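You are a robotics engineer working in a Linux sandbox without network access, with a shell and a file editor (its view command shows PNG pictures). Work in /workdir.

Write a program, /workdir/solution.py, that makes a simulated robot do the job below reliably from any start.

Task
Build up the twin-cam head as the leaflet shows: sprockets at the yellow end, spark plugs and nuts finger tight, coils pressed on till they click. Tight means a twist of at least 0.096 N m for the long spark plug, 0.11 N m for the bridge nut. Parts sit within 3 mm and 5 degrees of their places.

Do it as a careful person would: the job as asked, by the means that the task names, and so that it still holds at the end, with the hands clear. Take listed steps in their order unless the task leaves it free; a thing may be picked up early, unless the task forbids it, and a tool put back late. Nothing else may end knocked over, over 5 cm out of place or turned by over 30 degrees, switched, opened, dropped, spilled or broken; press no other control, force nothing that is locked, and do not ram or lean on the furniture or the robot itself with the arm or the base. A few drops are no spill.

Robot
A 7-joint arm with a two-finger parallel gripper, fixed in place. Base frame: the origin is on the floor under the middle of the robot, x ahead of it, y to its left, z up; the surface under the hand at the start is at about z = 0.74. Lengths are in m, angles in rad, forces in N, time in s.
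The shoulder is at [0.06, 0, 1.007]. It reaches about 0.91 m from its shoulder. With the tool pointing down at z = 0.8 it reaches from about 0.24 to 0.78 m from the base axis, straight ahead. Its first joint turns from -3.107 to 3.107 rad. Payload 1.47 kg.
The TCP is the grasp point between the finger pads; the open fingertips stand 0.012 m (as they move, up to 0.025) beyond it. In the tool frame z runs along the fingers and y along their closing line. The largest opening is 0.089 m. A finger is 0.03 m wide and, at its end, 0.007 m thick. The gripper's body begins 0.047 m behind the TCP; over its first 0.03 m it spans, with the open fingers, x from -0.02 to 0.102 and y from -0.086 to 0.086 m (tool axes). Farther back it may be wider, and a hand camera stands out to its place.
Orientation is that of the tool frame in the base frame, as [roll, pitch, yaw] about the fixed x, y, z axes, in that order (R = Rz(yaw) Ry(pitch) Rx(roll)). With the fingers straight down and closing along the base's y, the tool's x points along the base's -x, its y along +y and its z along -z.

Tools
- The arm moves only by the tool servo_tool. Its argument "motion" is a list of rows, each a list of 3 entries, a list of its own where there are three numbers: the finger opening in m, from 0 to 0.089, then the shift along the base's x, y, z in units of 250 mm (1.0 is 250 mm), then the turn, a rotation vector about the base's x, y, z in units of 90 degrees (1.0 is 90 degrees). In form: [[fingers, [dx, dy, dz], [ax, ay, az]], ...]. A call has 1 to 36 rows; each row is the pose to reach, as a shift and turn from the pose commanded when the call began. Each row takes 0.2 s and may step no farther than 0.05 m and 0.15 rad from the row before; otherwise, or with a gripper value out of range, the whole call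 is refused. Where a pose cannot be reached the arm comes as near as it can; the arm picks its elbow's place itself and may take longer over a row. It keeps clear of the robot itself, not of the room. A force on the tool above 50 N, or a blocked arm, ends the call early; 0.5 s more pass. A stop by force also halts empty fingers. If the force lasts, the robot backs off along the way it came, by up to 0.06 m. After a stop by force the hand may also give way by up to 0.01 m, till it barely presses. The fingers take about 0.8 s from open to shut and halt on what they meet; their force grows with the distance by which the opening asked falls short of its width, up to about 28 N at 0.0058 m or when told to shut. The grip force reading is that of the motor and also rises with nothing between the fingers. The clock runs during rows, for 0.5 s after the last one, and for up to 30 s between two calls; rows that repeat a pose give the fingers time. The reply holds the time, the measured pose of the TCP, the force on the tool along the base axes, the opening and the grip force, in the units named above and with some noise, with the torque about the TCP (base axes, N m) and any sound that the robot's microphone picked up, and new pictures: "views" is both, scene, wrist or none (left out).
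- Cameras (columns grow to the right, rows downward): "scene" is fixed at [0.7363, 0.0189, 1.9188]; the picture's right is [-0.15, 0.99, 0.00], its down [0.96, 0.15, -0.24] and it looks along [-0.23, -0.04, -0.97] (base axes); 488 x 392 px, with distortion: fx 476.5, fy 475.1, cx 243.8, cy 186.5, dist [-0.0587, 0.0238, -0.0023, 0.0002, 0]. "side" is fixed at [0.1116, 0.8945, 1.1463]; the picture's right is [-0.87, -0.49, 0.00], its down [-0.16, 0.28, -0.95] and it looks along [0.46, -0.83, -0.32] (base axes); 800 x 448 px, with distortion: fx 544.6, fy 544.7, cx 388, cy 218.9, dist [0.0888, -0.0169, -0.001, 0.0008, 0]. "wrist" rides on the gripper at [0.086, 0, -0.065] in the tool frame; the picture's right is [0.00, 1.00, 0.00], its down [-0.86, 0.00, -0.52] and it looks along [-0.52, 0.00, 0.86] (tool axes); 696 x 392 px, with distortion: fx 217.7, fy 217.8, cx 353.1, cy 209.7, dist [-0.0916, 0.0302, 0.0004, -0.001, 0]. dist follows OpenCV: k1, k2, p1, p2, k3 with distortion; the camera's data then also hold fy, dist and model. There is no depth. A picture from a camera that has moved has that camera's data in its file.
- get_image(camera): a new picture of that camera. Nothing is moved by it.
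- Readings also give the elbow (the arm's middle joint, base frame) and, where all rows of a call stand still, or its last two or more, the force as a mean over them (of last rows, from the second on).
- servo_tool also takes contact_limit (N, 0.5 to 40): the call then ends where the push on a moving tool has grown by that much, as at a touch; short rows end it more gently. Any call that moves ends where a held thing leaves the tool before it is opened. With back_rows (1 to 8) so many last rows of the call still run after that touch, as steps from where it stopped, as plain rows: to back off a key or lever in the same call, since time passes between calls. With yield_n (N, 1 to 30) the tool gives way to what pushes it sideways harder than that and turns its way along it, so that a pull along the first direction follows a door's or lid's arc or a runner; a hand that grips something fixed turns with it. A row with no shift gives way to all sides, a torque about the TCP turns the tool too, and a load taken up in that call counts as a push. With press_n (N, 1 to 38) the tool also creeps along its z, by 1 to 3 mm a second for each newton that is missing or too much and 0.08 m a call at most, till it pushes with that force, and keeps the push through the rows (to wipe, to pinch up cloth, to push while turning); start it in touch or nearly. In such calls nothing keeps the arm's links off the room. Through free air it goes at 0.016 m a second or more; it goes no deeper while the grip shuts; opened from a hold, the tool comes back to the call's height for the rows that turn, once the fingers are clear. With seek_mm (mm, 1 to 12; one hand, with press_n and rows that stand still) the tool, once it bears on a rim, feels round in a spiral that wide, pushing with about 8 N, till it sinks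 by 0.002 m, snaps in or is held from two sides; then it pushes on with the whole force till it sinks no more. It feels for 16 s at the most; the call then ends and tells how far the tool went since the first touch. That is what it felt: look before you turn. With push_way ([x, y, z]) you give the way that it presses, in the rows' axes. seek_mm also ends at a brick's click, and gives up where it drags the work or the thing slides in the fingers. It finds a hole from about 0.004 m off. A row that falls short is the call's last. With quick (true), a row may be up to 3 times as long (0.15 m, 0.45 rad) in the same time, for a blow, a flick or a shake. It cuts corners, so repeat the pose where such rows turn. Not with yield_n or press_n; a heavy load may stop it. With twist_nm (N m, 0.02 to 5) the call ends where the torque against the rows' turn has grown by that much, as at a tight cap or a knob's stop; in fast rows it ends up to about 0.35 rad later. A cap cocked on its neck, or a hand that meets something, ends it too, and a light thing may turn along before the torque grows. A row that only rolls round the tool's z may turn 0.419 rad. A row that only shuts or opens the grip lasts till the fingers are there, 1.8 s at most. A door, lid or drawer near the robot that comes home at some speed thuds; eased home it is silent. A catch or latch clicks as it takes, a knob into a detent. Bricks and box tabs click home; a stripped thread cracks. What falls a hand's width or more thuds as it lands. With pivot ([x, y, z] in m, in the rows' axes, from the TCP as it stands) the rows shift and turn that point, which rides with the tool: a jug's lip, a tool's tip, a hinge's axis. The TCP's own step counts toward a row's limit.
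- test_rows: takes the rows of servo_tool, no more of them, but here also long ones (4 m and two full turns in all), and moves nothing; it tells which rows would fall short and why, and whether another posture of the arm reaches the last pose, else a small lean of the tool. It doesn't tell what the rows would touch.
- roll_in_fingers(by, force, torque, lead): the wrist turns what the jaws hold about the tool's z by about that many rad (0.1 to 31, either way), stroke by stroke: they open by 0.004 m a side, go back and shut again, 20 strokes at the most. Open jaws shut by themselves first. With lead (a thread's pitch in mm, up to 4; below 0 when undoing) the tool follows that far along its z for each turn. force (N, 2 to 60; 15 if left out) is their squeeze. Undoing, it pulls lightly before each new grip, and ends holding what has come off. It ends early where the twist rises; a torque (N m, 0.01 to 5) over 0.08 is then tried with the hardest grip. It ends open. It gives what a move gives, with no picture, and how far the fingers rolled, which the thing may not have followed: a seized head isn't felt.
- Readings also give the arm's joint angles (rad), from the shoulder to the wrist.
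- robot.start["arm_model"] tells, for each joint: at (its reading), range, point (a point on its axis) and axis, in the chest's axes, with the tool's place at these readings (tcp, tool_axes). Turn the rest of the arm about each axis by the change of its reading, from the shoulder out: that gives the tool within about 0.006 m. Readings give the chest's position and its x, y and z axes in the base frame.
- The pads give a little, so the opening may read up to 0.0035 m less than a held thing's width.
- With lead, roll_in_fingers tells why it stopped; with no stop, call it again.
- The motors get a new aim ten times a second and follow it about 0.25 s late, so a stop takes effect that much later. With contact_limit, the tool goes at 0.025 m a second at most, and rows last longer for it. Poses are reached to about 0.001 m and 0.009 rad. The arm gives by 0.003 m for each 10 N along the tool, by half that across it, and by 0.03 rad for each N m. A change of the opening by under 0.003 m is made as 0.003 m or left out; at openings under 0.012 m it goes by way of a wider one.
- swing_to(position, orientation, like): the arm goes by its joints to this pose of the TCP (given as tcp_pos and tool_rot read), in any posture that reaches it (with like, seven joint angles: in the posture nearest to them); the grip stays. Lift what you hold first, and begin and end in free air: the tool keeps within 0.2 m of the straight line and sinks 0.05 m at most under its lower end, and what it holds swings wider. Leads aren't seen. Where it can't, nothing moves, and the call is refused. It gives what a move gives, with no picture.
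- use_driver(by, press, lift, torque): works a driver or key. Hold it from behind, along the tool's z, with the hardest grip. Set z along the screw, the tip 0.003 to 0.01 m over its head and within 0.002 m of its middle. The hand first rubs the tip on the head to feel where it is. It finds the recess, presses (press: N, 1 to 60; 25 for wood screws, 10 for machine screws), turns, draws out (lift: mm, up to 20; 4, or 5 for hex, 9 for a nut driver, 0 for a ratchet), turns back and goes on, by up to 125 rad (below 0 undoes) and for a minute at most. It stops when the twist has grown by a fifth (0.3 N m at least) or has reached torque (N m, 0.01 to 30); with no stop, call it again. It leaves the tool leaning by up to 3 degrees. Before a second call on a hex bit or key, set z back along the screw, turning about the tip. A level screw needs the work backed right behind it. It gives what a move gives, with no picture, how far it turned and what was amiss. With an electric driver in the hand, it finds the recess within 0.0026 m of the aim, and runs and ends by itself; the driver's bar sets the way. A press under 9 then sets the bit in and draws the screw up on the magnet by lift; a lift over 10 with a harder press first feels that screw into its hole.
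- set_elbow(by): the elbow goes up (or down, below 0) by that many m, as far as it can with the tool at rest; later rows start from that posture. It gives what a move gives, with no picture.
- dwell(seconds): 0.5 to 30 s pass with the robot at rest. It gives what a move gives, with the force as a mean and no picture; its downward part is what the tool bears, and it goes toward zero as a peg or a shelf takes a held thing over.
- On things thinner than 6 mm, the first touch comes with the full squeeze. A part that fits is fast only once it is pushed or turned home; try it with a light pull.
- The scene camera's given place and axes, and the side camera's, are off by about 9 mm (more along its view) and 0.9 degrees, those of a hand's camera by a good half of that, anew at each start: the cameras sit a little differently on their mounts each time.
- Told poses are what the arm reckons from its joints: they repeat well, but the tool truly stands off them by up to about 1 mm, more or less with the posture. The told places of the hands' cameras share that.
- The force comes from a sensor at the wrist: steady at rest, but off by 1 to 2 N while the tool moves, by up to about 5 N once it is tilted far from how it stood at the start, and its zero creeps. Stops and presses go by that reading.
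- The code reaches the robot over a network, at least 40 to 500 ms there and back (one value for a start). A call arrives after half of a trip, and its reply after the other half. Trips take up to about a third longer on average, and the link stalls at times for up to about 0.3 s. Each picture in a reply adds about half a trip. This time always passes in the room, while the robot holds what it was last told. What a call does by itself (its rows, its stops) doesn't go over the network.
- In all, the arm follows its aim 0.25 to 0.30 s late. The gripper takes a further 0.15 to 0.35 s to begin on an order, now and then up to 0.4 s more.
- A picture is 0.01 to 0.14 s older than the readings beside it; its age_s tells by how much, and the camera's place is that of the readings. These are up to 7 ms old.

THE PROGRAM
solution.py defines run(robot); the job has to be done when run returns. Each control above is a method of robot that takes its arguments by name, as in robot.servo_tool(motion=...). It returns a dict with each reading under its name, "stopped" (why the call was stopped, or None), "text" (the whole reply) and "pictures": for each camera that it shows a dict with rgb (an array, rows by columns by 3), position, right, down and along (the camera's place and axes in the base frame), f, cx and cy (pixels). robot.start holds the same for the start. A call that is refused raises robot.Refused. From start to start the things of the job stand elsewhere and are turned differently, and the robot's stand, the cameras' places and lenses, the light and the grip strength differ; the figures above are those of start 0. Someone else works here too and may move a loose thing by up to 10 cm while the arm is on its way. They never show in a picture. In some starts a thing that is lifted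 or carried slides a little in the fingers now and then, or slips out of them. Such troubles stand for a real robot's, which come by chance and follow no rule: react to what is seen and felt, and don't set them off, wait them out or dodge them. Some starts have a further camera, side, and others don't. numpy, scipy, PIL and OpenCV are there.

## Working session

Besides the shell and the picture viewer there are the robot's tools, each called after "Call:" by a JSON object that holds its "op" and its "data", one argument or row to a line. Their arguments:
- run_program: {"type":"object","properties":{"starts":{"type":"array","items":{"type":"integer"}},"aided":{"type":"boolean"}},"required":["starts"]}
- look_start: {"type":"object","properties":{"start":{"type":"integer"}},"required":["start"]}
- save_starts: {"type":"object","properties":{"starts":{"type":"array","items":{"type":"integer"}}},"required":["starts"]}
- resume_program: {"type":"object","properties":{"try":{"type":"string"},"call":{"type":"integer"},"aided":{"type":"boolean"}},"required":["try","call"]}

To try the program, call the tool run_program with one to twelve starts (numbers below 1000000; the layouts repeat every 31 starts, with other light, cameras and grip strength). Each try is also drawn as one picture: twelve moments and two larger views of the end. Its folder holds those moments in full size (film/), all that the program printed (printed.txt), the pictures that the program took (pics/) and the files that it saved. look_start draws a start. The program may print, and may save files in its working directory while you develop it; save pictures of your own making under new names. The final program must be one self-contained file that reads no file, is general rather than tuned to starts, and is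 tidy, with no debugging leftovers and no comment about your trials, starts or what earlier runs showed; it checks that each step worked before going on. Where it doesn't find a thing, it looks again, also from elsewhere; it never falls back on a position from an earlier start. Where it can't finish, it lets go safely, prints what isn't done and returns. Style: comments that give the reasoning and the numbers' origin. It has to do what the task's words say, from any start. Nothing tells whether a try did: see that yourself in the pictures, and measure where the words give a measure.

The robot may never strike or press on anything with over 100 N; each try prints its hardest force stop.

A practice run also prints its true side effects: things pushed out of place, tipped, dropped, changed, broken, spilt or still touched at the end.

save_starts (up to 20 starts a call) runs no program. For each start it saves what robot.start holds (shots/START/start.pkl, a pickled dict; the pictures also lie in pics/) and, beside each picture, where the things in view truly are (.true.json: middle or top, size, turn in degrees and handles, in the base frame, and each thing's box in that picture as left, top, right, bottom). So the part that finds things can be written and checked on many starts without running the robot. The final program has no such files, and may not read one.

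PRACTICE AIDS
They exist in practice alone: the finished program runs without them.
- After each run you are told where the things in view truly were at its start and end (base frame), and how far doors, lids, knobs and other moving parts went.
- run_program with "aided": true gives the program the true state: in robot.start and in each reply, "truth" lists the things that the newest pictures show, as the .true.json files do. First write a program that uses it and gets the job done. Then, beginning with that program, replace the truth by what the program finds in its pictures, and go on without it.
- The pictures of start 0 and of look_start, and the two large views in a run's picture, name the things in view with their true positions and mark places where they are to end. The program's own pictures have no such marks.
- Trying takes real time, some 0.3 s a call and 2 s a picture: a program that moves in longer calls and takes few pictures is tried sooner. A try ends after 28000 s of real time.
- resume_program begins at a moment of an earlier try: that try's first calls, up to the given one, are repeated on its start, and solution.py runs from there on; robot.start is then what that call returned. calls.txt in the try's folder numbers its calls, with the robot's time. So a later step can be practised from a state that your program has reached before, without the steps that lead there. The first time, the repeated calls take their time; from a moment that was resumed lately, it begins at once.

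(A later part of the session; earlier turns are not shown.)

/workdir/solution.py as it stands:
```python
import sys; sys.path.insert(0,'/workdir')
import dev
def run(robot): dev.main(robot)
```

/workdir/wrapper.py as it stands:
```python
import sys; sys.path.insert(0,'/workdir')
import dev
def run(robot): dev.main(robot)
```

```bash
cd /workdir && grep -n "THREADS\b" core.py | head -3; grep -n -B3 -A3 "^THREADS" core.py; cp core.py solution.py; rm -rf src_031; cp -r src src_031; head -40 solution.py
```

```text
463:THREADS = {PLUG: (0.15, 4), NUT: (0.17, 6)}
1880:        torque, turns = THREADS[thing.part]
2014:        if thing.part in THREADS:
460-         + [Seat(COIL, shift(*at, 74.5) @ turn(Z, -np.pi / 2), ROUND, 42, 12) for at in WELLS])
461-PITCH = 1.25                # mm, of both threads
462-# The twist to stop at (N m: half as much again as is asked, to allow for the sensor), and the thread's length in turns.
463:THREADS = {PLUG: (0.15, 4), NUT: (0.17, 6)}
464-
465-
466-@dataclass(eq=False)
"""Builds up the twin-cam head in the leaflet's order: plugs, tappets, camshafts, bridges, nuts, coils.

All seeing is done with the wrist camera. Every thing has a small model: a colour pattern that finds it
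in pictures laid flat onto the table, edges that fix its pose, and solids that the hand has to keep clear
of. Sizes were measured in close pictures and are written in mm; poses are 4 x 4 matrices in m.
"""
import heapq
from contextlib import suppress
from dataclasses import dataclass, field, replace
from functools import cached_property, lru_cache
from itertools import islice, product, takewhile

import cv2
import numpy as np
from scipy import fft, ndimage, sparse
from scipy.optimize import least_squares
from scipy.sparse.csgraph import dijkstra
from scipy.spatial.transform import Rotation

MM = 0.001
DEG = np.pi / 180
X, Y, Z = np.eye(3)
inv = np.linalg.inv
norm = np.linalg.norm


class Trouble(Exception):
    """A step did not work out."""


class Short(Trouble):
    """The arm could not take a pose from the posture it was in."""


class Gone(Trouble):
    """A thing is not where it was expected."""

    def __init__(self, thing):
        super().__init__(f"the {thing.kind.name} is not where it was expected")
        self.thing = thing
```

Call:
{"op": "run_program", "data": {
  "starts": [65,66]
}}

```text
start 65: the program ran to its end; ended at 2722 s after 945 calls; force stops 0; side effects: none; picture: runs/032_start65/film.png
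truly, at the start (base frame, m): bucket tappet middle [0.805, 0.213, 0.753], turned 105.0 degrees; bucket tappet middle [0.821, 0.305, 0.753], turned -92.0 degrees; bucket tappet middle [0.421, 0.377, 0.753], turned -52.0 degrees; bucket tappet middle [0.493, 0.176, 0.753], turned -153.0 degrees; bucket tappet middle [0.706, 0.141, 0.753], turned -16.0 degrees; bucket tappet middle [0.848, 0.37, 0.753], turned 23.0 degrees; bucket tappet middle [0.41, -0.101, 0.753], turned 92.0 degrees; bucket tappet middle [0.681, 0.465, 0.753], turned -11.0 degrees; inlet camshaft middle [0.58, -0.314, 0.783], turned -112.0 degrees; exhaust camshaft middle [0.666, -0.34, 0.783], turned -112.0 degrees; cam bridge middle [0.517, 0.475, 0.752], turned -27.0 degrees; cam bridge middle [0.393, 0.085, 0.752], turned 26.0 degrees; long spark plug middle [0.445, -0.2, 0.788], turned -90.0 degrees; long spark plug middle [0.445, -0.26, 0.788], turned -90.0 degrees; pencil coil middle [0.347, -0.304, 0.753], turned -153.0 degrees; pencil coil middle [0.416, -0.448, 0.754], turned 120.0 degrees
truly, at the end (base frame, m): bucket tappet middle [0.525, 0.057, 0.819], turned 13.0 degrees; bucket tappet middle [0.615, 0.058, 0.819], turned -31.0 degrees; bucket tappet middle [0.615, -0.022, 0.819], turned -98.0 degrees; bucket tappet middle [0.525, 0.022, 0.819], turned 176.0 degrees; bucket tappet middle [0.615, 0.022, 0.819], turned -33.0 degrees; bucket tappet middle [0.525, -0.059, 0.819], turned 7.0 degrees; bucket tappet middle [0.525, -0.022, 0.819], turned 123.0 degrees; bucket tappet middle [0.615, -0.058, 0.819], turned -113.0 degrees; inlet camshaft middle [0.525, -0.019, 0.847], turned -90.0 degrees; exhaust camshaft middle [0.615, -0.01, 0.847], turned -90.0 degrees; cam bridge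 middle [0.57, -0.092, 0.86], turned -90.0 degrees; cam bridge middle [0.569, 0.092, 0.86], turned 90.0 degrees; long spark plug middle [0.57, 0.04, 0.848], turned -53.0 degrees; long spark plug middle [0.57, -0.04, 0.848], turned -54.0 degrees; pencil coil middle [0.564, 0.04, 0.894], turned -90.0 degrees; pencil coil middle [0.564, -0.04, 0.894], turned -90.0 degrees
The head is built up.

start 66: the program ran to its end; ended at 2202 s after 919 calls; force stops 0; side effects: none; picture: runs/032_start66/film.png
truly, at the start (base frame, m): bucket tappet middle [0.564, 0.401, 0.753], turned -121.0 degrees; bucket tappet middle [0.659, 0.561, 0.753], turned -10.0 degrees; bucket tappet middle [0.446, 0.311, 0.753], turned -122.0 degrees; bucket tappet middle [0.741, 0.065, 0.753], turned 95.0 degrees; bucket tappet middle [0.449, 0.486, 0.753], turned 126.0 degrees; bucket tappet middle [0.772, 0.006, 0.753], turned -152.0 degrees; bucket tappet middle [0.455, 0.134, 0.753], turned -122.0 degrees; bucket tappet middle [0.443, 0.048, 0.753], turned 158.0 degrees; inlet camshaft middle [0.658, -0.23, 0.783], turned -83.0 degrees; exhaust camshaft middle [0.746, -0.211, 0.783], turned -83.0 degrees; cam bridge middle [0.501, 0.256, 0.752], turned 174.0 degrees; cam bridge middle [0.545, 0.57, 0.752], turned 60.0 degrees; long spark plug middle [0.503, -0.14, 0.788], turned -89.0 degrees; long spark plug middle [0.504, -0.2, 0.788], turned -89.0 degrees; pencil coil middle [0.439, -0.24, 0.754], turned 99.0 degrees; pencil coil middle [0.497, -0.379, 0.76], turned -92.0 degrees
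truly, at the end (base frame, m): bucket tappet middle [0.575, 0.108, 0.819], turned 119.0 degrees; bucket tappet middle [0.665, -0.008, 0.819], turned -127.0 degrees; bucket tappet middle [0.665, 0.028, 0.819], turned -167.0 degrees; bucket tappet middle [0.665, 0.072, 0.819], turned 108.0 degrees; bucket tappet middle [0.665, 0.108, 0.819], turned 156.0 degrees; bucket tappet middle [0.575, -0.008, 0.819], turned 150.0 degrees; bucket tappet middle [0.575, 0.028, 0.819], turned -152.0 degrees; bucket tappet middle [0.575, 0.072, 0.819], turned 157.0 degrees; inlet camshaft middle [0.575, 0.032, 0.847], turned -90.0 degrees; exhaust camshaft middle [0.665, 0.04, 0.847], turned -90.0 degrees; cam bridge middle [0.62, 0.142, 0.86], turned 90.0 degrees; cam bridge middle [0.62, -0.042, 0.86], turned 90.0 degrees; long spark plug middle [0.62, 0.09, 0.848], turned -53.0 degrees; long spark plug middle [0.62, 0.01, 0.848], turned -53.0 degrees; pencil coil middle [0.613, 0.09, 0.894], turned -90.0 degrees; pencil coil middle [0.613, 0.01, 0.894], turned -90.0 degrees
The head is built up.
```

View /workdir/runs/032_start65/film.png

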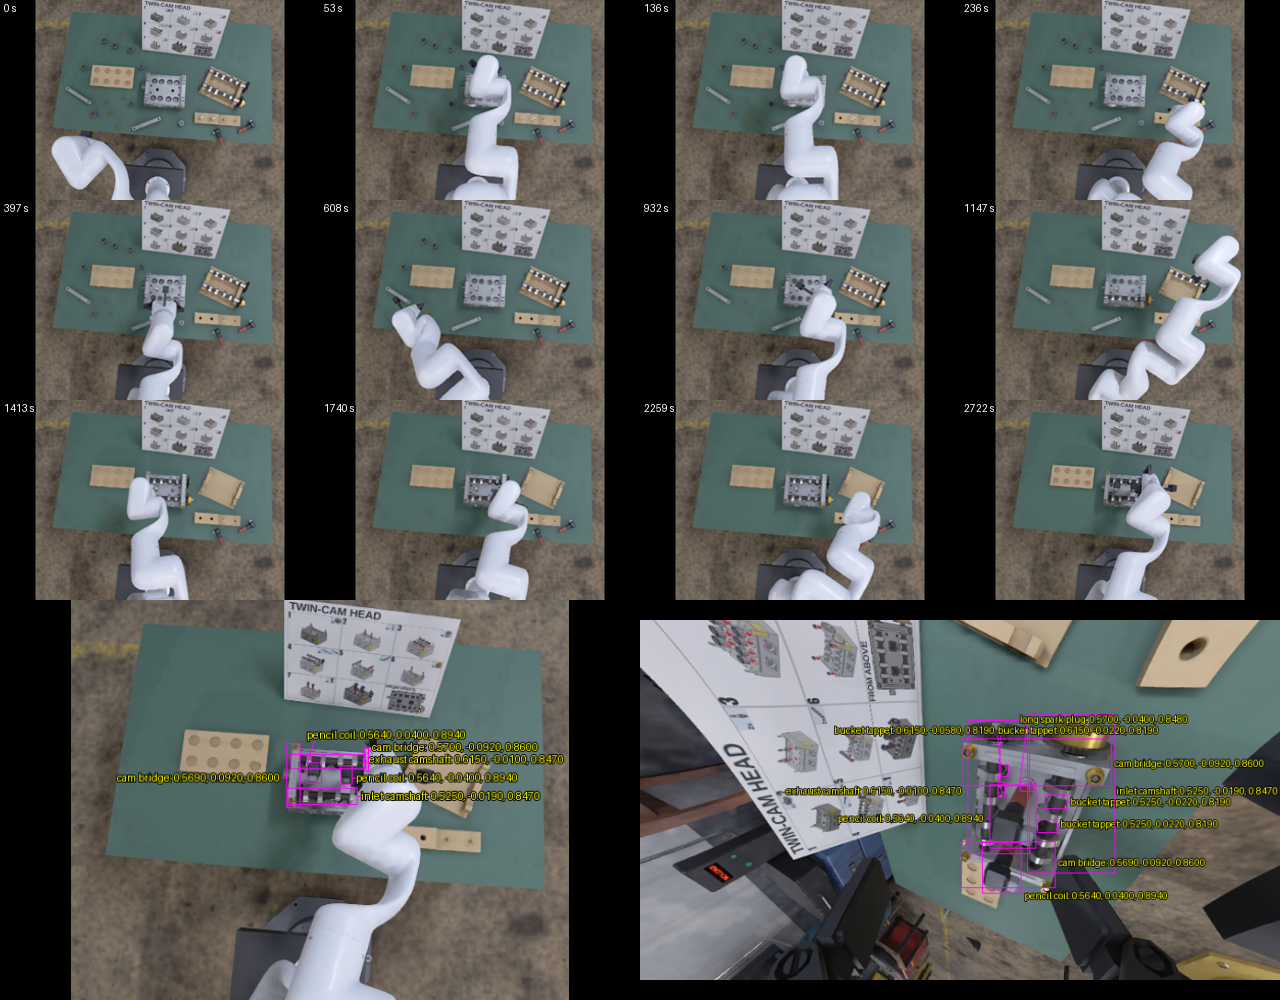

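```bash
cd /workdir; ls runs/032_start65 runs/032_start65/film; ls runs/032_start65/pics | tail -5; tail -5 runs/032_start65/calls.txt | cut -c1-300; grep -n roll_in runs/032_start65/calls.txt | tail -3 | cut -c1-400
```

```text
runs/032_start65:
calls.txt
film
film.png
pics
printed.txt
solution.py

runs/032_start65/film:
00_0s.png
01_53s.png
02_136s.png
03_236s.png
04_397s.png
05_608s.png
06_932s.png
07_1147s.png
08_1413s.png
09_1740s.png
10_2259s.png
11_2722s.png
990_wrist.png
994_wrist.json
994_wrist.png
998_wrist.json
998_wrist.png
940 2711.9 s servo_tool
941 2713.1 s servo_tool
942 2717.1 s servo_tool
943 2718.4 s servo_tool
944 2721.4 s servo_tool
734:734 2181.3 s roll_in_fingers
736:736 2197.9 s roll_in_fingers
738:738 2212.1 s roll_in_fingers
```

```bash
cd /workdir && cp wrapper.py solution.py && free -m | head -2
```

```text
               total        used        free      shared  buff/cache   available
Mem:            3984         310        3689          13         218        3674
```

Call:
{"op": "run_program", "data": {
  "starts": [67,68,69,70,71,72,73,74],
  "aided": true
}}

```text
start 67: the program ran to its end; ended at 2654 s after 980 calls; force stops 0; side effects: none; picture: runs/033_start67/film.png
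truly, at the start (base frame, m): bucket tappet middle [0.701, 0.444, 0.753], turned -107.0 degrees; bucket tappet middle [0.376, 0.378, 0.753], turned 180.0 degrees; bucket tappet middle [0.641, 0.06, 0.753], turned 120.0 degrees; bucket tappet middle [0.636, -0.025, 0.753], turned -102.0 degrees; bucket tappet middle [0.505, 0.276, 0.753], turned 164.0 degrees; bucket tappet middle [0.401, -0.056, 0.753], turned 156.0 degrees; bucket tappet middle [0.534, 0.494, 0.753], turned 103.0 degrees; bucket tappet middle [0.703, 0.299, 0.753], turned 154.0 degrees; inlet camshaft middle [0.511, -0.363, 0.783], turned -90.0 degrees; exhaust camshaft middle [0.698, -0.411, 0.768], turned 145.0 degrees; cam bridge middle [0.412, 0.526, 0.752], turned 113.0 degrees; cam bridge middle [0.378, 0.216, 0.752], turned -122.0 degrees; long spark plug middle [0.399, -0.163, 0.788], turned -84.0 degrees; long spark plug middle [0.405, -0.223, 0.788], turned -84.0 degrees; pencil coil middle [0.312, -0.298, 0.754], turned -76.0 degrees; pencil coil middle [0.294, -0.428, 0.753], turned 157.0 degrees
truly, at the end (base frame, m): bucket tappet middle [0.565, -0.058, 0.819], turned 150.0 degrees; bucket tappet middle [0.475, 0.058, 0.819], turned 59.0 degrees; bucket tappet middle [0.565, 0.022, 0.819], turned 119.0 degrees; bucket tappet middle [0.475, 0.022, 0.819], turned -103.0 degrees; bucket tappet middle [0.475, -0.022, 0.819], turned 164.0 degrees; bucket tappet middle [0.475, -0.058, 0.819], turned -97.0 degrees; bucket tappet middle [0.565, 0.058, 0.819], turned 133.0 degrees; bucket tappet middle [0.565, -0.022, 0.819], turned 123.0 degrees; inlet camshaft middle [0.475, -0.018, 0.847], turned -90.0 degrees; exhaust camshaft middle [0.565, -0.01, 0.847], turned -90.0 degrees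; cam bridge middle [0.52, -0.092, 0.86], turned 90.0 degrees; cam bridge middle [0.52, 0.092, 0.86], turned -90.0 degrees; long spark plug middle [0.52, 0.04, 0.848], turned -49.0 degrees; long spark plug middle [0.52, -0.04, 0.848], turned -49.0 degrees; pencil coil middle [0.514, 0.04, 0.894], turned -90.0 degrees; pencil coil middle [0.513, -0.04, 0.894], turned -90.0 degrees
nut: the nut is not where it was expected
The head is built up.

start 68: the program ran to its end; ended at 2002 s after 832 calls; force stops 0; side effects: none; picture: runs/033_start68/film.png
truly, at the start (base frame, m): bucket tappet middle [0.485, 0.215, 0.753], turned -28.0 degrees; bucket tappet middle [0.541, 0.289, 0.753], turned -132.0 degrees; bucket tappet middle [0.493, 0.385, 0.753], turned 163.0 degrees; bucket tappet middle [0.704, -0.009, 0.753], turned 68.0 degrees; bucket tappet middle [0.444, 0.318, 0.753], turned 99.0 degrees; bucket tappet middle [0.618, 0.426, 0.753], turned 152.0 degrees; bucket tappet middle [0.417, -0.116, 0.753], turned -8.0 degrees; bucket tappet middle [0.839, 0.165, 0.753], turned -7.0 degrees; inlet camshaft middle [0.59, -0.361, 0.783], turned -87.0 degrees; exhaust camshaft middle [0.68, -0.347, 0.783], turned -87.0 degrees; cam bridge middle [0.457, 0.057, 0.752], turned 180.0 degrees; cam bridge middle [0.394, 0.018, 0.752], turned 11.0 degrees; long spark plug middle [0.48, -0.313, 0.788], turned -118.0 degrees; long spark plug middle [0.452, -0.366, 0.788], turned -118.0 degrees; pencil coil middle [0.336, -0.429, 0.752], turned 155.0 degrees; pencil coil middle [0.44, -0.597, 0.754], turned -11.0 degrees
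truly, at the end (base frame, m): bucket tappet middle [0.525, -0.122, 0.819], turned -58.0 degrees; bucket tappet middle [0.615, -0.122, 0.819], turned -161.0 degrees; bucket tappet middle [0.615, -0.042, 0.819], turned -167.0 degrees; bucket tappet middle [0.615, -0.078, 0.819], turned 23.0 degrees; bucket tappet middle [0.525, -0.042, 0.819], turned -22.0 degrees; bucket tappet middle [0.525, -0.158, 0.819], turned 18.0 degrees; bucket tappet middle [0.525, -0.078, 0.819], turned -7.0 degrees; bucket tappet middle [0.615, -0.158, 0.819], turned -92.0 degrees; inlet camshaft middle [0.525, -0.118, 0.847], turned -90.0 degrees; exhaust camshaft middle [0.615, -0.11, 0.847], turned -90.0 degrees; cam bridge middle [0.57, -0.008, 0.86], turned 91.0 degrees; cam bridge middle [0.571, -0.192, 0.86], turned 90.0 degrees; long spark plug middle [0.57, -0.06, 0.848], turned -82.0 degrees; long spark plug middle [0.57, -0.14, 0.848], turned -83.0 degrees; pencil coil middle [0.564, -0.06, 0.894], turned -90.0 degrees; pencil coil middle [0.564, -0.14, 0.894], turned -90.0 degrees
The head is built up.

start 69: the program ran to its end; ended at 2545 s after 877 calls; force stops 0; side effects: none; picture: runs/033_start69/film.png
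truly, at the start (base frame, m): bucket tappet middle [0.592, 0.486, 0.753], turned -49.0 degrees; bucket tappet middle [0.39, 0.488, 0.753], turned 33.0 degrees; bucket tappet middle [0.561, -0.016, 0.753], turned -137.0 degrees; bucket tappet middle [0.685, 0.323, 0.753], turned -106.0 degrees; bucket tappet middle [0.548, 0.081, 0.753], turned 148.0 degrees; bucket tappet middle [0.602, 0.409, 0.753], turned -20.0 degrees; bucket tappet middle [0.311, 0.572, 0.753], turned -104.0 degrees; bucket tappet middle [0.55, 0.175, 0.753], turned 144.0 degrees; inlet camshaft middle [0.447, -0.284, 0.783], turned -80.0 degrees; exhaust camshaft middle [0.608, -0.324, 0.768], turned 129.0 degrees; cam bridge middle [0.272, 0.094, 0.752], turned 163.0 degrees; cam bridge middle [0.294, 0.239, 0.752], turned -98.0 degrees; long spark plug middle [0.297, -0.119, 0.788], turned -93.0 degrees; long spark plug middle [0.294, -0.179, 0.788], turned -92.0 degrees; pencil coil middle [0.238, -0.266, 0.76], turned 14.0 degrees; pencil coil middle [0.325, -0.335, 0.756], turned -39.0 degrees
truly, at the end (base frame, m): bucket tappet middle [0.465, -0.008, 0.819], turned -174.0 degrees; bucket tappet middle [0.375, 0.108, 0.819], turned 77.0 degrees; bucket tappet middle [0.465, 0.072, 0.819], turned -124.0 degrees; bucket tappet middle [0.375, -0.008, 0.819], turned -124.0 degrees; bucket tappet middle [0.375, 0.072, 0.819], turned 147.0 degrees; bucket tappet middle [0.465, 0.028, 0.819], turned -51.0 degrees; bucket tappet middle [0.465, 0.108, 0.819], turned -89.0 degrees; bucket tappet middle [0.375, 0.028, 0.819], turned 144.0 degrees; inlet camshaft middle [0.375, 0.031, 0.847], turned -90.0 degrees; exhaust camshaft middle [0.465, 0.04, 0.847], turned -90.0 degrees; cam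 bridge middle [0.42, 0.142, 0.86], turned 90.0 degrees; cam bridge middle [0.42, -0.043, 0.86], turned -90.0 degrees; long spark plug middle [0.42, 0.09, 0.848], turned -42.0 degrees; long spark plug middle [0.42, 0.01, 0.848], turned -54.0 degrees; pencil coil middle [0.238, -0.266, 0.76], turned 14.0 degrees; pencil coil middle [0.325, -0.335, 0.756], turned -39.0 degrees
coil: the arm fell short
coil: the arm fell short
coil: the arm fell short
coil: the arm fell short
coil: the arm fell short
coil: the arm fell short
coil: the arm fell short
coil: the arm fell short
coil: the arm fell short
coil: the arm fell short
coil: the arm fell short
coil: the arm fell short
coil: the arm fell short
coil: the arm fell short
coil: the arm fell short
coil: the arm fell short
coil: the arm fell short
coil: the arm fell short
coil: the arm fell short
coil: the arm fell short
giving up on the coil
Not done: coil, coil, levelling the cam lobes

start 70: the program ran to its end; ended at 4737 s after 1903 calls; force stops 0; side effects: none; picture: runs/033_start70/film.png
truly, at the start (base frame, m): bucket tappet middle [0.332, 0.285, 0.753], turned 82.0 degrees; bucket tappet middle [0.799, 0.258, 0.753], turned -15.0 degrees; bucket tappet middle [0.682, 0.492, 0.753], turned -171.0 degrees; bucket tappet middle [0.443, 0.434, 0.753], turned -88.0 degrees; bucket tappet middle [0.439, 0.383, 0.753], turned 35.0 degrees; bucket tappet middle [0.372, 0.036, 0.753], turned -78.0 degrees; bucket tappet middle [0.719, 0.125, 0.753], turned -126.0 degrees; bucket tappet middle [0.404, 0.129, 0.753], turned -68.0 degrees; inlet camshaft middle [0.599, -0.338, 0.783], turned -90.0 degrees; exhaust camshaft middle [0.794, -0.384, 0.768], turned -49.0 degrees; cam bridge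 middle [0.441, 0.215, 0.752], turned -89.0 degrees; cam bridge middle [0.469, 0.293, 0.752], turned -92.0 degrees; long spark plug middle [0.396, -0.156, 0.788], turned -76.0 degrees; long spark plug middle [0.41, -0.214, 0.788], turned -76.0 degrees; pencil coil middle [0.389, -0.302, 0.762], turned 140.0 degrees; pencil coil middle [0.509, -0.494, 0.754], turned 161.0 degrees
truly, at the end (base frame, m): bucket tappet middle [0.525, -0.058, 0.819], turned 87.0 degrees; bucket tappet middle [0.615, 0.058, 0.819], turned -47.0 degrees; bucket tappet middle [0.615, -0.059, 0.819], turned 0.0 degrees; bucket tappet middle [0.525, 0.058, 0.819], turned 152.0 degrees; bucket tappet middle [0.615, -0.022, 0.819], turned -10.0 degrees; bucket tappet middle [0.525, 0.022, 0.819], turned -78.0 degrees; bucket tappet middle [0.615, 0.022, 0.819], turned 174.0 degrees; bucket tappet middle [0.525, -0.022, 0.819], turned -82.0 degrees; inlet camshaft middle [0.525, -0.019, 0.847], turned -90.0 degrees; exhaust camshaft middle [0.615, -0.01, 0.847], turned -90.0 degrees; cam bridge middle [0.57, 0.091, 0.86], turned -90.0 degrees; cam bridge middle [0.569, -0.092, 0.86], turned -89.0 degrees; long spark plug middle [0.57, 0.04, 0.848], turned -40.0 degrees; long spark plug middle [0.57, -0.04, 0.848], turned -40.0 degrees; pencil coil middle [0.564, 0.04, 0.894], turned -90.0 degrees; pencil coil middle [0.564, -0.04, 0.894], turned -90.0 degrees
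tappet: it slipped out of the fingers
tappet: the fingers shut to 35 mm on the tappet
tappet: the fingers shut to 36 mm on the tappet
tappet: the fingers shut to 37 mm on the tappet
tappet: the fingers shut to 36 mm on the tappet
tappet: the fingers shut to 35 mm on the tappet
tappet: the fingers shut to 35 mm on the tappet
tappet: the fingers shut to 35 mm on the tappet
tappet: the fingers shut to 35 mm on the tappet
tappet: the fingers shut to 35 mm on the tappet
tappet: it slipped out of the fingers
tappet: it slipped out of the fingers
tappet: the tappet is not where it was expected
tappet: it slipped out of the fingers
nut: it slipped out of the fingers
The head is built up.

start 71: the program ran to its end; ended at 2458 s after 946 calls; force stops 0; side effects: none; picture: runs/033_start71/film.png
truly, at the start (base frame, m): bucket tappet middle [0.714, 0.449, 0.753], turned -73.0 degrees; bucket tappet middle [0.615, 0.437, 0.753], turned 147.0 degrees; bucket tappet middle [0.406, 0.233, 0.753], turned 55.0 degrees; bucket tappet middle [0.417, 0.4, 0.753], turned 25.0 degrees; bucket tappet middle [0.72, 0.312, 0.753], turned -109.0 degrees; bucket tappet middle [0.681, 0.102, 0.753], turned -95.0 degrees; bucket tappet middle [0.372, 0.135, 0.753], turned -17.0 degrees; bucket tappet middle [0.634, 0.018, 0.753], turned 169.0 degrees; inlet camshaft middle [0.56, -0.402, 0.783], turned -93.0 degrees; exhaust camshaft middle [0.651, -0.399, 0.783], turned -93.0 degrees; cam bridge middle [0.473, 0.204, 0.752], turned -13.0 degrees; cam bridge middle [0.338, 0.297, 0.752], turned -174.0 degrees; long spark plug middle [0.352, -0.128, 0.788], turned -85.0 degrees; long spark plug middle [0.358, -0.188, 0.788], turned -85.0 degrees; pencil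 coil middle [0.317, -0.252, 0.756], turned 159.0 degrees; pencil coil middle [0.364, -0.379, 0.761], turned -85.0 degrees
truly, at the end (base frame, m): bucket tappet middle [0.565, -0.109, 0.819], turned -176.0 degrees; bucket tappet middle [0.565, 0.007, 0.819], turned 176.0 degrees; bucket tappet middle [0.565, -0.073, 0.819], turned 24.0 degrees; bucket tappet middle [0.475, 0.008, 0.819], turned -95.0 degrees; bucket tappet middle [0.475, -0.108, 0.819], turned 116.0 degrees; bucket tappet middle [0.565, -0.028, 0.819], turned 131.0 degrees; bucket tappet middle [0.475, -0.072, 0.819], turned -47.0 degrees; bucket tappet middle [0.475, -0.028, 0.819], turned 169.0 degrees; inlet camshaft middle [0.475, -0.068, 0.847], turned -90.0 degrees; exhaust camshaft middle [0.565, -0.06, 0.847], turned -90.0 degrees; cam bridge middle [0.519, 0.042, 0.86], turned -90.0 degrees; cam bridge middle [0.52, -0.142, 0.86], turned 90.0 degrees; long spark plug middle [0.52, -0.01, 0.848], turned -48.0 degrees; long spark plug middle [0.52, -0.09, 0.848], turned -63.0 degrees; pencil coil middle [0.513, -0.09, 0.894], turned -90.0 degrees; pencil coil middle [0.513, -0.01, 0.894], turned -90.0 degrees
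tappet: the tappet is not where it was expected
The head is built up.

start 72: the program ran to its end; ended at 1957 s after 824 calls; force stops 0; side effects: none; picture: runs/033_start72/film.png
truly, at the start (base frame, m): bucket tappet middle [0.748, 0.182, 0.753], turned -52.0 degrees; bucket tappet middle [0.853, 0.079, 0.753], turned 153.0 degrees; bucket tappet middle [0.572, 0.322, 0.753], turned 107.0 degrees; bucket tappet middle [0.491, -0.012, 0.753], turned 164.0 degrees; bucket tappet middle [0.518, 0.304, 0.753], turned 159.0 degrees; bucket tappet middle [0.461, 0.338, 0.753], turned -84.0 degrees; bucket tappet middle [0.702, -0.121, 0.753], turned -97.0 degrees; bucket tappet middle [0.446, 0.174, 0.753], turned -160.0 degrees; inlet camshaft middle [0.6, -0.452, 0.783], turned -92.0 degrees; exhaust camshaft middle [0.69, -0.447, 0.783], turned -92.0 degrees; cam bridge middle [0.416, -0.083, 0.752], turned 3.0 degrees; cam bridge middle [0.473, 0.05, 0.752], turned -85.0 degrees; long spark plug middle [0.438, -0.365, 0.788], turned -105.0 degrees; long spark plug middle [0.423, -0.423, 0.788], turned -105.0 degrees; pencil coil middle [0.458, -0.519, 0.759], turned -15.0 degrees; pencil coil middle [0.395, -0.622, 0.76], turned -105.0 degrees
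truly, at the end (base frame, m): bucket tappet middle [0.614, -0.258, 0.819], turned -142.0 degrees; bucket tappet middle [0.525, -0.258, 0.819], turned 47.0 degrees; bucket tappet middle [0.525, -0.143, 0.819], turned 3.0 degrees; bucket tappet middle [0.524, -0.178, 0.819], turned 150.0 degrees; bucket tappet middle [0.615, -0.223, 0.819], turned 129.0 degrees; bucket tappet middle [0.615, -0.143, 0.819], turned -53.0 degrees; bucket tappet middle [0.615, -0.178, 0.819], turned -128.0 degrees; bucket tappet middle [0.525, -0.223, 0.819], turned 109.0 degrees; inlet camshaft middle [0.525, -0.219, 0.847], turned -90.0 degrees; exhaust camshaft middle [0.615, -0.21, 0.847], turned -90.0 degrees; cam bridge middle [0.569, -0.108, 0.86], turned 90.0 degrees; cam bridge middle [0.57, -0.292, 0.86], turned -90.0 degrees; long spark plug middle [0.57, -0.16, 0.848], turned -67.0 degrees; long spark plug middle [0.57, -0.24, 0.848], turned -83.0 degrees; pencil coil middle [0.563, -0.16, 0.894], turned -89.0 degrees; pencil coil middle [0.563, -0.24, 0.894], turned -90.0 degrees
The head is built up.

start 73: the program ran to its end; ended at 2217 s after 983 calls; force stops 0; side effects: none; picture: runs/033_start73/film.png
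truly, at the start (base frame, m): bucket tappet middle [0.387, 0.416, 0.753], turned -146.0 degrees; bucket tappet middle [0.531, 0.478, 0.753], turned -105.0 degrees; bucket tappet middle [0.441, 0.387, 0.753], turned 115.0 degrees; bucket tappet middle [0.648, 0.105, 0.753], turned -98.0 degrees; bucket tappet middle [0.688, -0.017, 0.753], turned -131.0 degrees; bucket tappet middle [0.417, 0.322, 0.753], turned -29.0 degrees; bucket tappet middle [0.403, 0.081, 0.753], turned -129.0 degrees; bucket tappet middle [0.708, 0.272, 0.753], turned 136.0 degrees; inlet camshaft middle [0.538, -0.338, 0.783], turned -77.0 degrees; exhaust camshaft middle [0.691, -0.361, 0.768], turned -60.0 degrees; cam bridge middle [0.383, 0.178, 0.752], turned -74.0 degrees; cam bridge middle [0.432, 0.257, 0.752], turned -90.0 degrees; long spark plug middle [0.364, -0.088, 0.788], turned -84.0 degrees; long spark plug middle [0.37, -0.148, 0.788], turned -84.0 degrees; pencil coil middle [0.306, -0.228, 0.759], turned -180.0 degrees; pencil coil middle [0.351, -0.475, 0.754], turned -175.0 degrees
truly, at the end (base frame, m): bucket tappet middle [0.475, -0.058, 0.819], turned -116.0 degrees; bucket tappet middle [0.565, -0.058, 0.819], turned 111.0 degrees; bucket tappet middle [0.565, 0.058, 0.819], turned 147.0 degrees; bucket tappet middle [0.565, 0.022, 0.819], turned -83.0 degrees; bucket tappet middle [0.475, -0.022, 0.819], turned -85.0 degrees; bucket tappet middle [0.475, 0.058, 0.819], turned -150.0 degrees; bucket tappet middle [0.475, 0.022, 0.819], turned 60.0 degrees; bucket tappet middle [0.565, -0.023, 0.819], turned 106.0 degrees; inlet camshaft middle [0.475, -0.018, 0.847], turned -90.0 degrees; exhaust camshaft middle [0.565, -0.01, 0.847], turned -90.0 degrees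; cam bridge middle [0.521, 0.092, 0.86], turned -90.0 degrees; cam bridge middle [0.519, -0.092, 0.86], turned -90.0 degrees; long spark plug middle [0.52, 0.04, 0.848], turned -47.0 degrees; long spark plug middle [0.52, -0.04, 0.848], turned -47.0 degrees; pencil coil middle [0.306, -0.228, 0.759], turned -180.0 degrees; pencil coil middle [0.351, -0.475, 0.754], turned -175.0 degrees
tappet: it slipped out of the fingers
exhaust camshaft: it slipped out of the fingers
exhaust camshaft: it slipped out of the fingers
nut: it slipped out of the fingers
nut: there is no way to take the nut
nut: there is no way to take the nut
nut: there is no way to take the nut
no nut is to be seen
Not done: nut, coil, coil, levelling the cam lobes

start 74: the program ran to its end; ended at 2027 s after 855 calls; force stops 0; side effects: none; picture: runs/033_start74/film.png
truly, at the start (base frame, m): bucket tappet middle [0.724, 0.371, 0.753], turned -86.0 degrees; bucket tappet middle [0.545, 0.054, 0.753], turned -103.0 degrees; bucket tappet middle [0.316, 0.239, 0.753], turned 59.0 degrees; bucket tappet middle [0.645, -0.061, 0.753], turned -38.0 degrees; bucket tappet middle [0.435, 0.24, 0.753], turned -177.0 degrees; bucket tappet middle [0.745, 0.169, 0.753], turned -156.0 degrees; bucket tappet middle [0.78, 0.252, 0.753], turned 56.0 degrees; bucket tappet middle [0.639, -0.117, 0.753], turned -96.0 degrees; inlet camshaft middle [0.507, -0.358, 0.783], turned -100.0 degrees; exhaust camshaft middle [0.597, -0.366, 0.783], turned -100.0 degrees; cam bridge middle [0.287, -0.008, 0.752], turned 15.0 degrees; cam bridge middle [0.411, 0.129, 0.752], turned -156.0 degrees; long spark plug middle [0.311, -0.335, 0.788], turned -73.0 degrees; long spark plug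 middle [0.328, -0.392, 0.788], turned -73.0 degrees; pencil coil middle [0.265, -0.462, 0.754], turned 159.0 degrees; pencil coil middle [0.406, -0.57, 0.76], turned -73.0 degrees
truly, at the end (base frame, m): bucket tappet middle [0.515, -0.158, 0.819], turned 174.0 degrees; bucket tappet middle [0.425, -0.078, 0.819], turned -178.0 degrees; bucket tappet middle [0.515, -0.043, 0.819], turned 89.0 degrees; bucket tappet middle [0.425, -0.122, 0.819], turned 22.0 degrees; bucket tappet middle [0.425, -0.042, 0.819], turned 78.0 degrees; bucket tappet middle [0.515, -0.122, 0.819], turned -169.0 degrees; bucket tappet middle [0.425, -0.158, 0.819], turned -69.0 degrees; bucket tappet middle [0.515, -0.078, 0.819], turned -52.0 degrees; inlet camshaft middle [0.425, -0.119, 0.847], turned -90.0 degrees; exhaust camshaft middle [0.515, -0.11, 0.847], turned -90.0 degrees; cam bridge middle [0.469, -0.193, 0.86], turned 90.0 degrees; cam bridge middle [0.47, -0.009, 0.86], turned -90.0 degrees; long spark plug middle [0.47, -0.06, 0.848], turned -22.0 degrees; long spark plug middle [0.47, -0.14, 0.848], turned -22.0 degrees; pencil coil middle [0.463, -0.14, 0.894], turned -90.0 degrees; pencil coil middle [0.464, -0.06, 0.894], turned -91.0 degrees
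The head is built up.
```

```bash
cd /workdir; n=$(grep -n ">> fill 18" runs/033_start69/log.txt | cut -d: -f1); sed -n "$((n-2)),$((n+26))p" runs/033_start69/log.txt | cut -c1-230
```

```text
  fit 231 look_over head [137] [0.4204 0.0499 0.8212] d [ 0.3  0.3 -0.1] [ 0.   0.  -0.1] share 0.89
   real 521 rss 373
>> fill 18 coil 2016
  look 138 locate 2025 [ 0.2241 -0.2891  0.8843] q [-1.03 -0.42 -0.14  2.74  0.27  0.74 -0.24]
  look 139 locate 2032 [ 0.2608 -0.2302  0.8592] q [-0.83 -0.49  0.38  2.95 -0.96  0.69  0.86]
  REFUSED it found no way there; nothing moved [ 0.213 -0.325  1.031] [-1.76 -0.64  0.    2.68  0.    0.52  0.5 ]
  stop move 2042 [0.1879, -0.2701, 0.8978] F [1.6, -0.6, -0.2] g 0.0888 None ["out of reach, approached as far as the arm can: row 8 (row 8: the arm would meet the robot's body; short by 0.02 m and 0.0 rad)"]
!! TROUBLE bring the arm fell short 2042
>> free_hand  2042
  look 140 locate 2051 [ 0.2239 -0.2896  0.8844] q [-1.04 -0.42 -0.14  2.74  0.28  0.74 -0.25]
  look 141 locate 2058 [ 0.26   -0.2297  0.859 ] q [-0.82 -0.5   0.36  2.96 -0.97  0.68  0.87]
  REFUSED it found no way there; nothing moved [ 0.213 -0.325  1.031] [-1.76 -0.64  0.    2.68  0.    0.52  0.5 ]
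  stop move 2068 [0.1885, -0.271, 0.8927] F [1.5, -0.3, -0.3] g 0.0888 None ["out of reach, approached as far as the arm can: row 8 (row 8: the arm would meet the robot's body; short by 0.016 m and 0.0 rad)"]
!! TROUBLE bring the arm fell short 2068
>> free_hand  2068
  look 142 locate 2078 [ 0.2241 -0.2898  0.8847] q [-1.04 -0.42 -0.14  2.74  0.27  0.74 -0.24]
  look 143 locate 2084 [ 0.26   -0.2298  0.8585] q [-0.82 -0.49  0.36  2.96 -0.98  0.68  0.87]
  REFUSED it found no way there; nothing moved [ 0.213 -0.325  1.031] [-1.76 -0.64  0.    2.68  0.    0.52  0.5 ]
  stop move 2094 [0.1874, -0.271, 0.8961] F [1.7, -0.6, -0.2] g 0.0888 None ["out of reach, approached as far as the arm can: row 8 (row 8: the arm would meet the robot's body; short by 0.019 m and 0.0 rad)"]
!! TROUBLE bring the arm fell short 2094
>> free_hand  2094
  look 144 locate 2104 [ 0.2238 -0.2896  0.885 ] q [-1.04 -0.42 -0.14  2.74  0.27  0.74 -0.24]
  look 145 locate 2111 [ 0.26   -0.2299  0.8584] q [-0.81 -0.48  0.36  2.95 -0.97  0.7   0.87]
  REFUSED it found no way there; nothing moved [ 0.213 -0.325  1.031] [-1.76 -0.64  0.    2.68  0.    0.52  0.5 ]
  stop move 2121 [0.188, -0.2703, 0.897] F [1.6, -0.6, -0.2] g 0.0888 None ["out of reach, approached as far as the arm can: row 8 (row 8: the arm would meet the robot's body; short by 0.02 m and 0.0 rad)"]
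!! TROUBLE bring the arm fell short 2121
>> free_hand  2121
  look 146 locate 2130 [ 0.2236 -0.289   0.8839] q [-1.03 -0.42 -0.14  2.74  0.27  0.74 -0.24]
  look 147 locate 2137 [ 0.2603 -0.2299  0.8597] q [-0.81 -0.49  0.35  2.95 -0.96  0.69  0.85]
```

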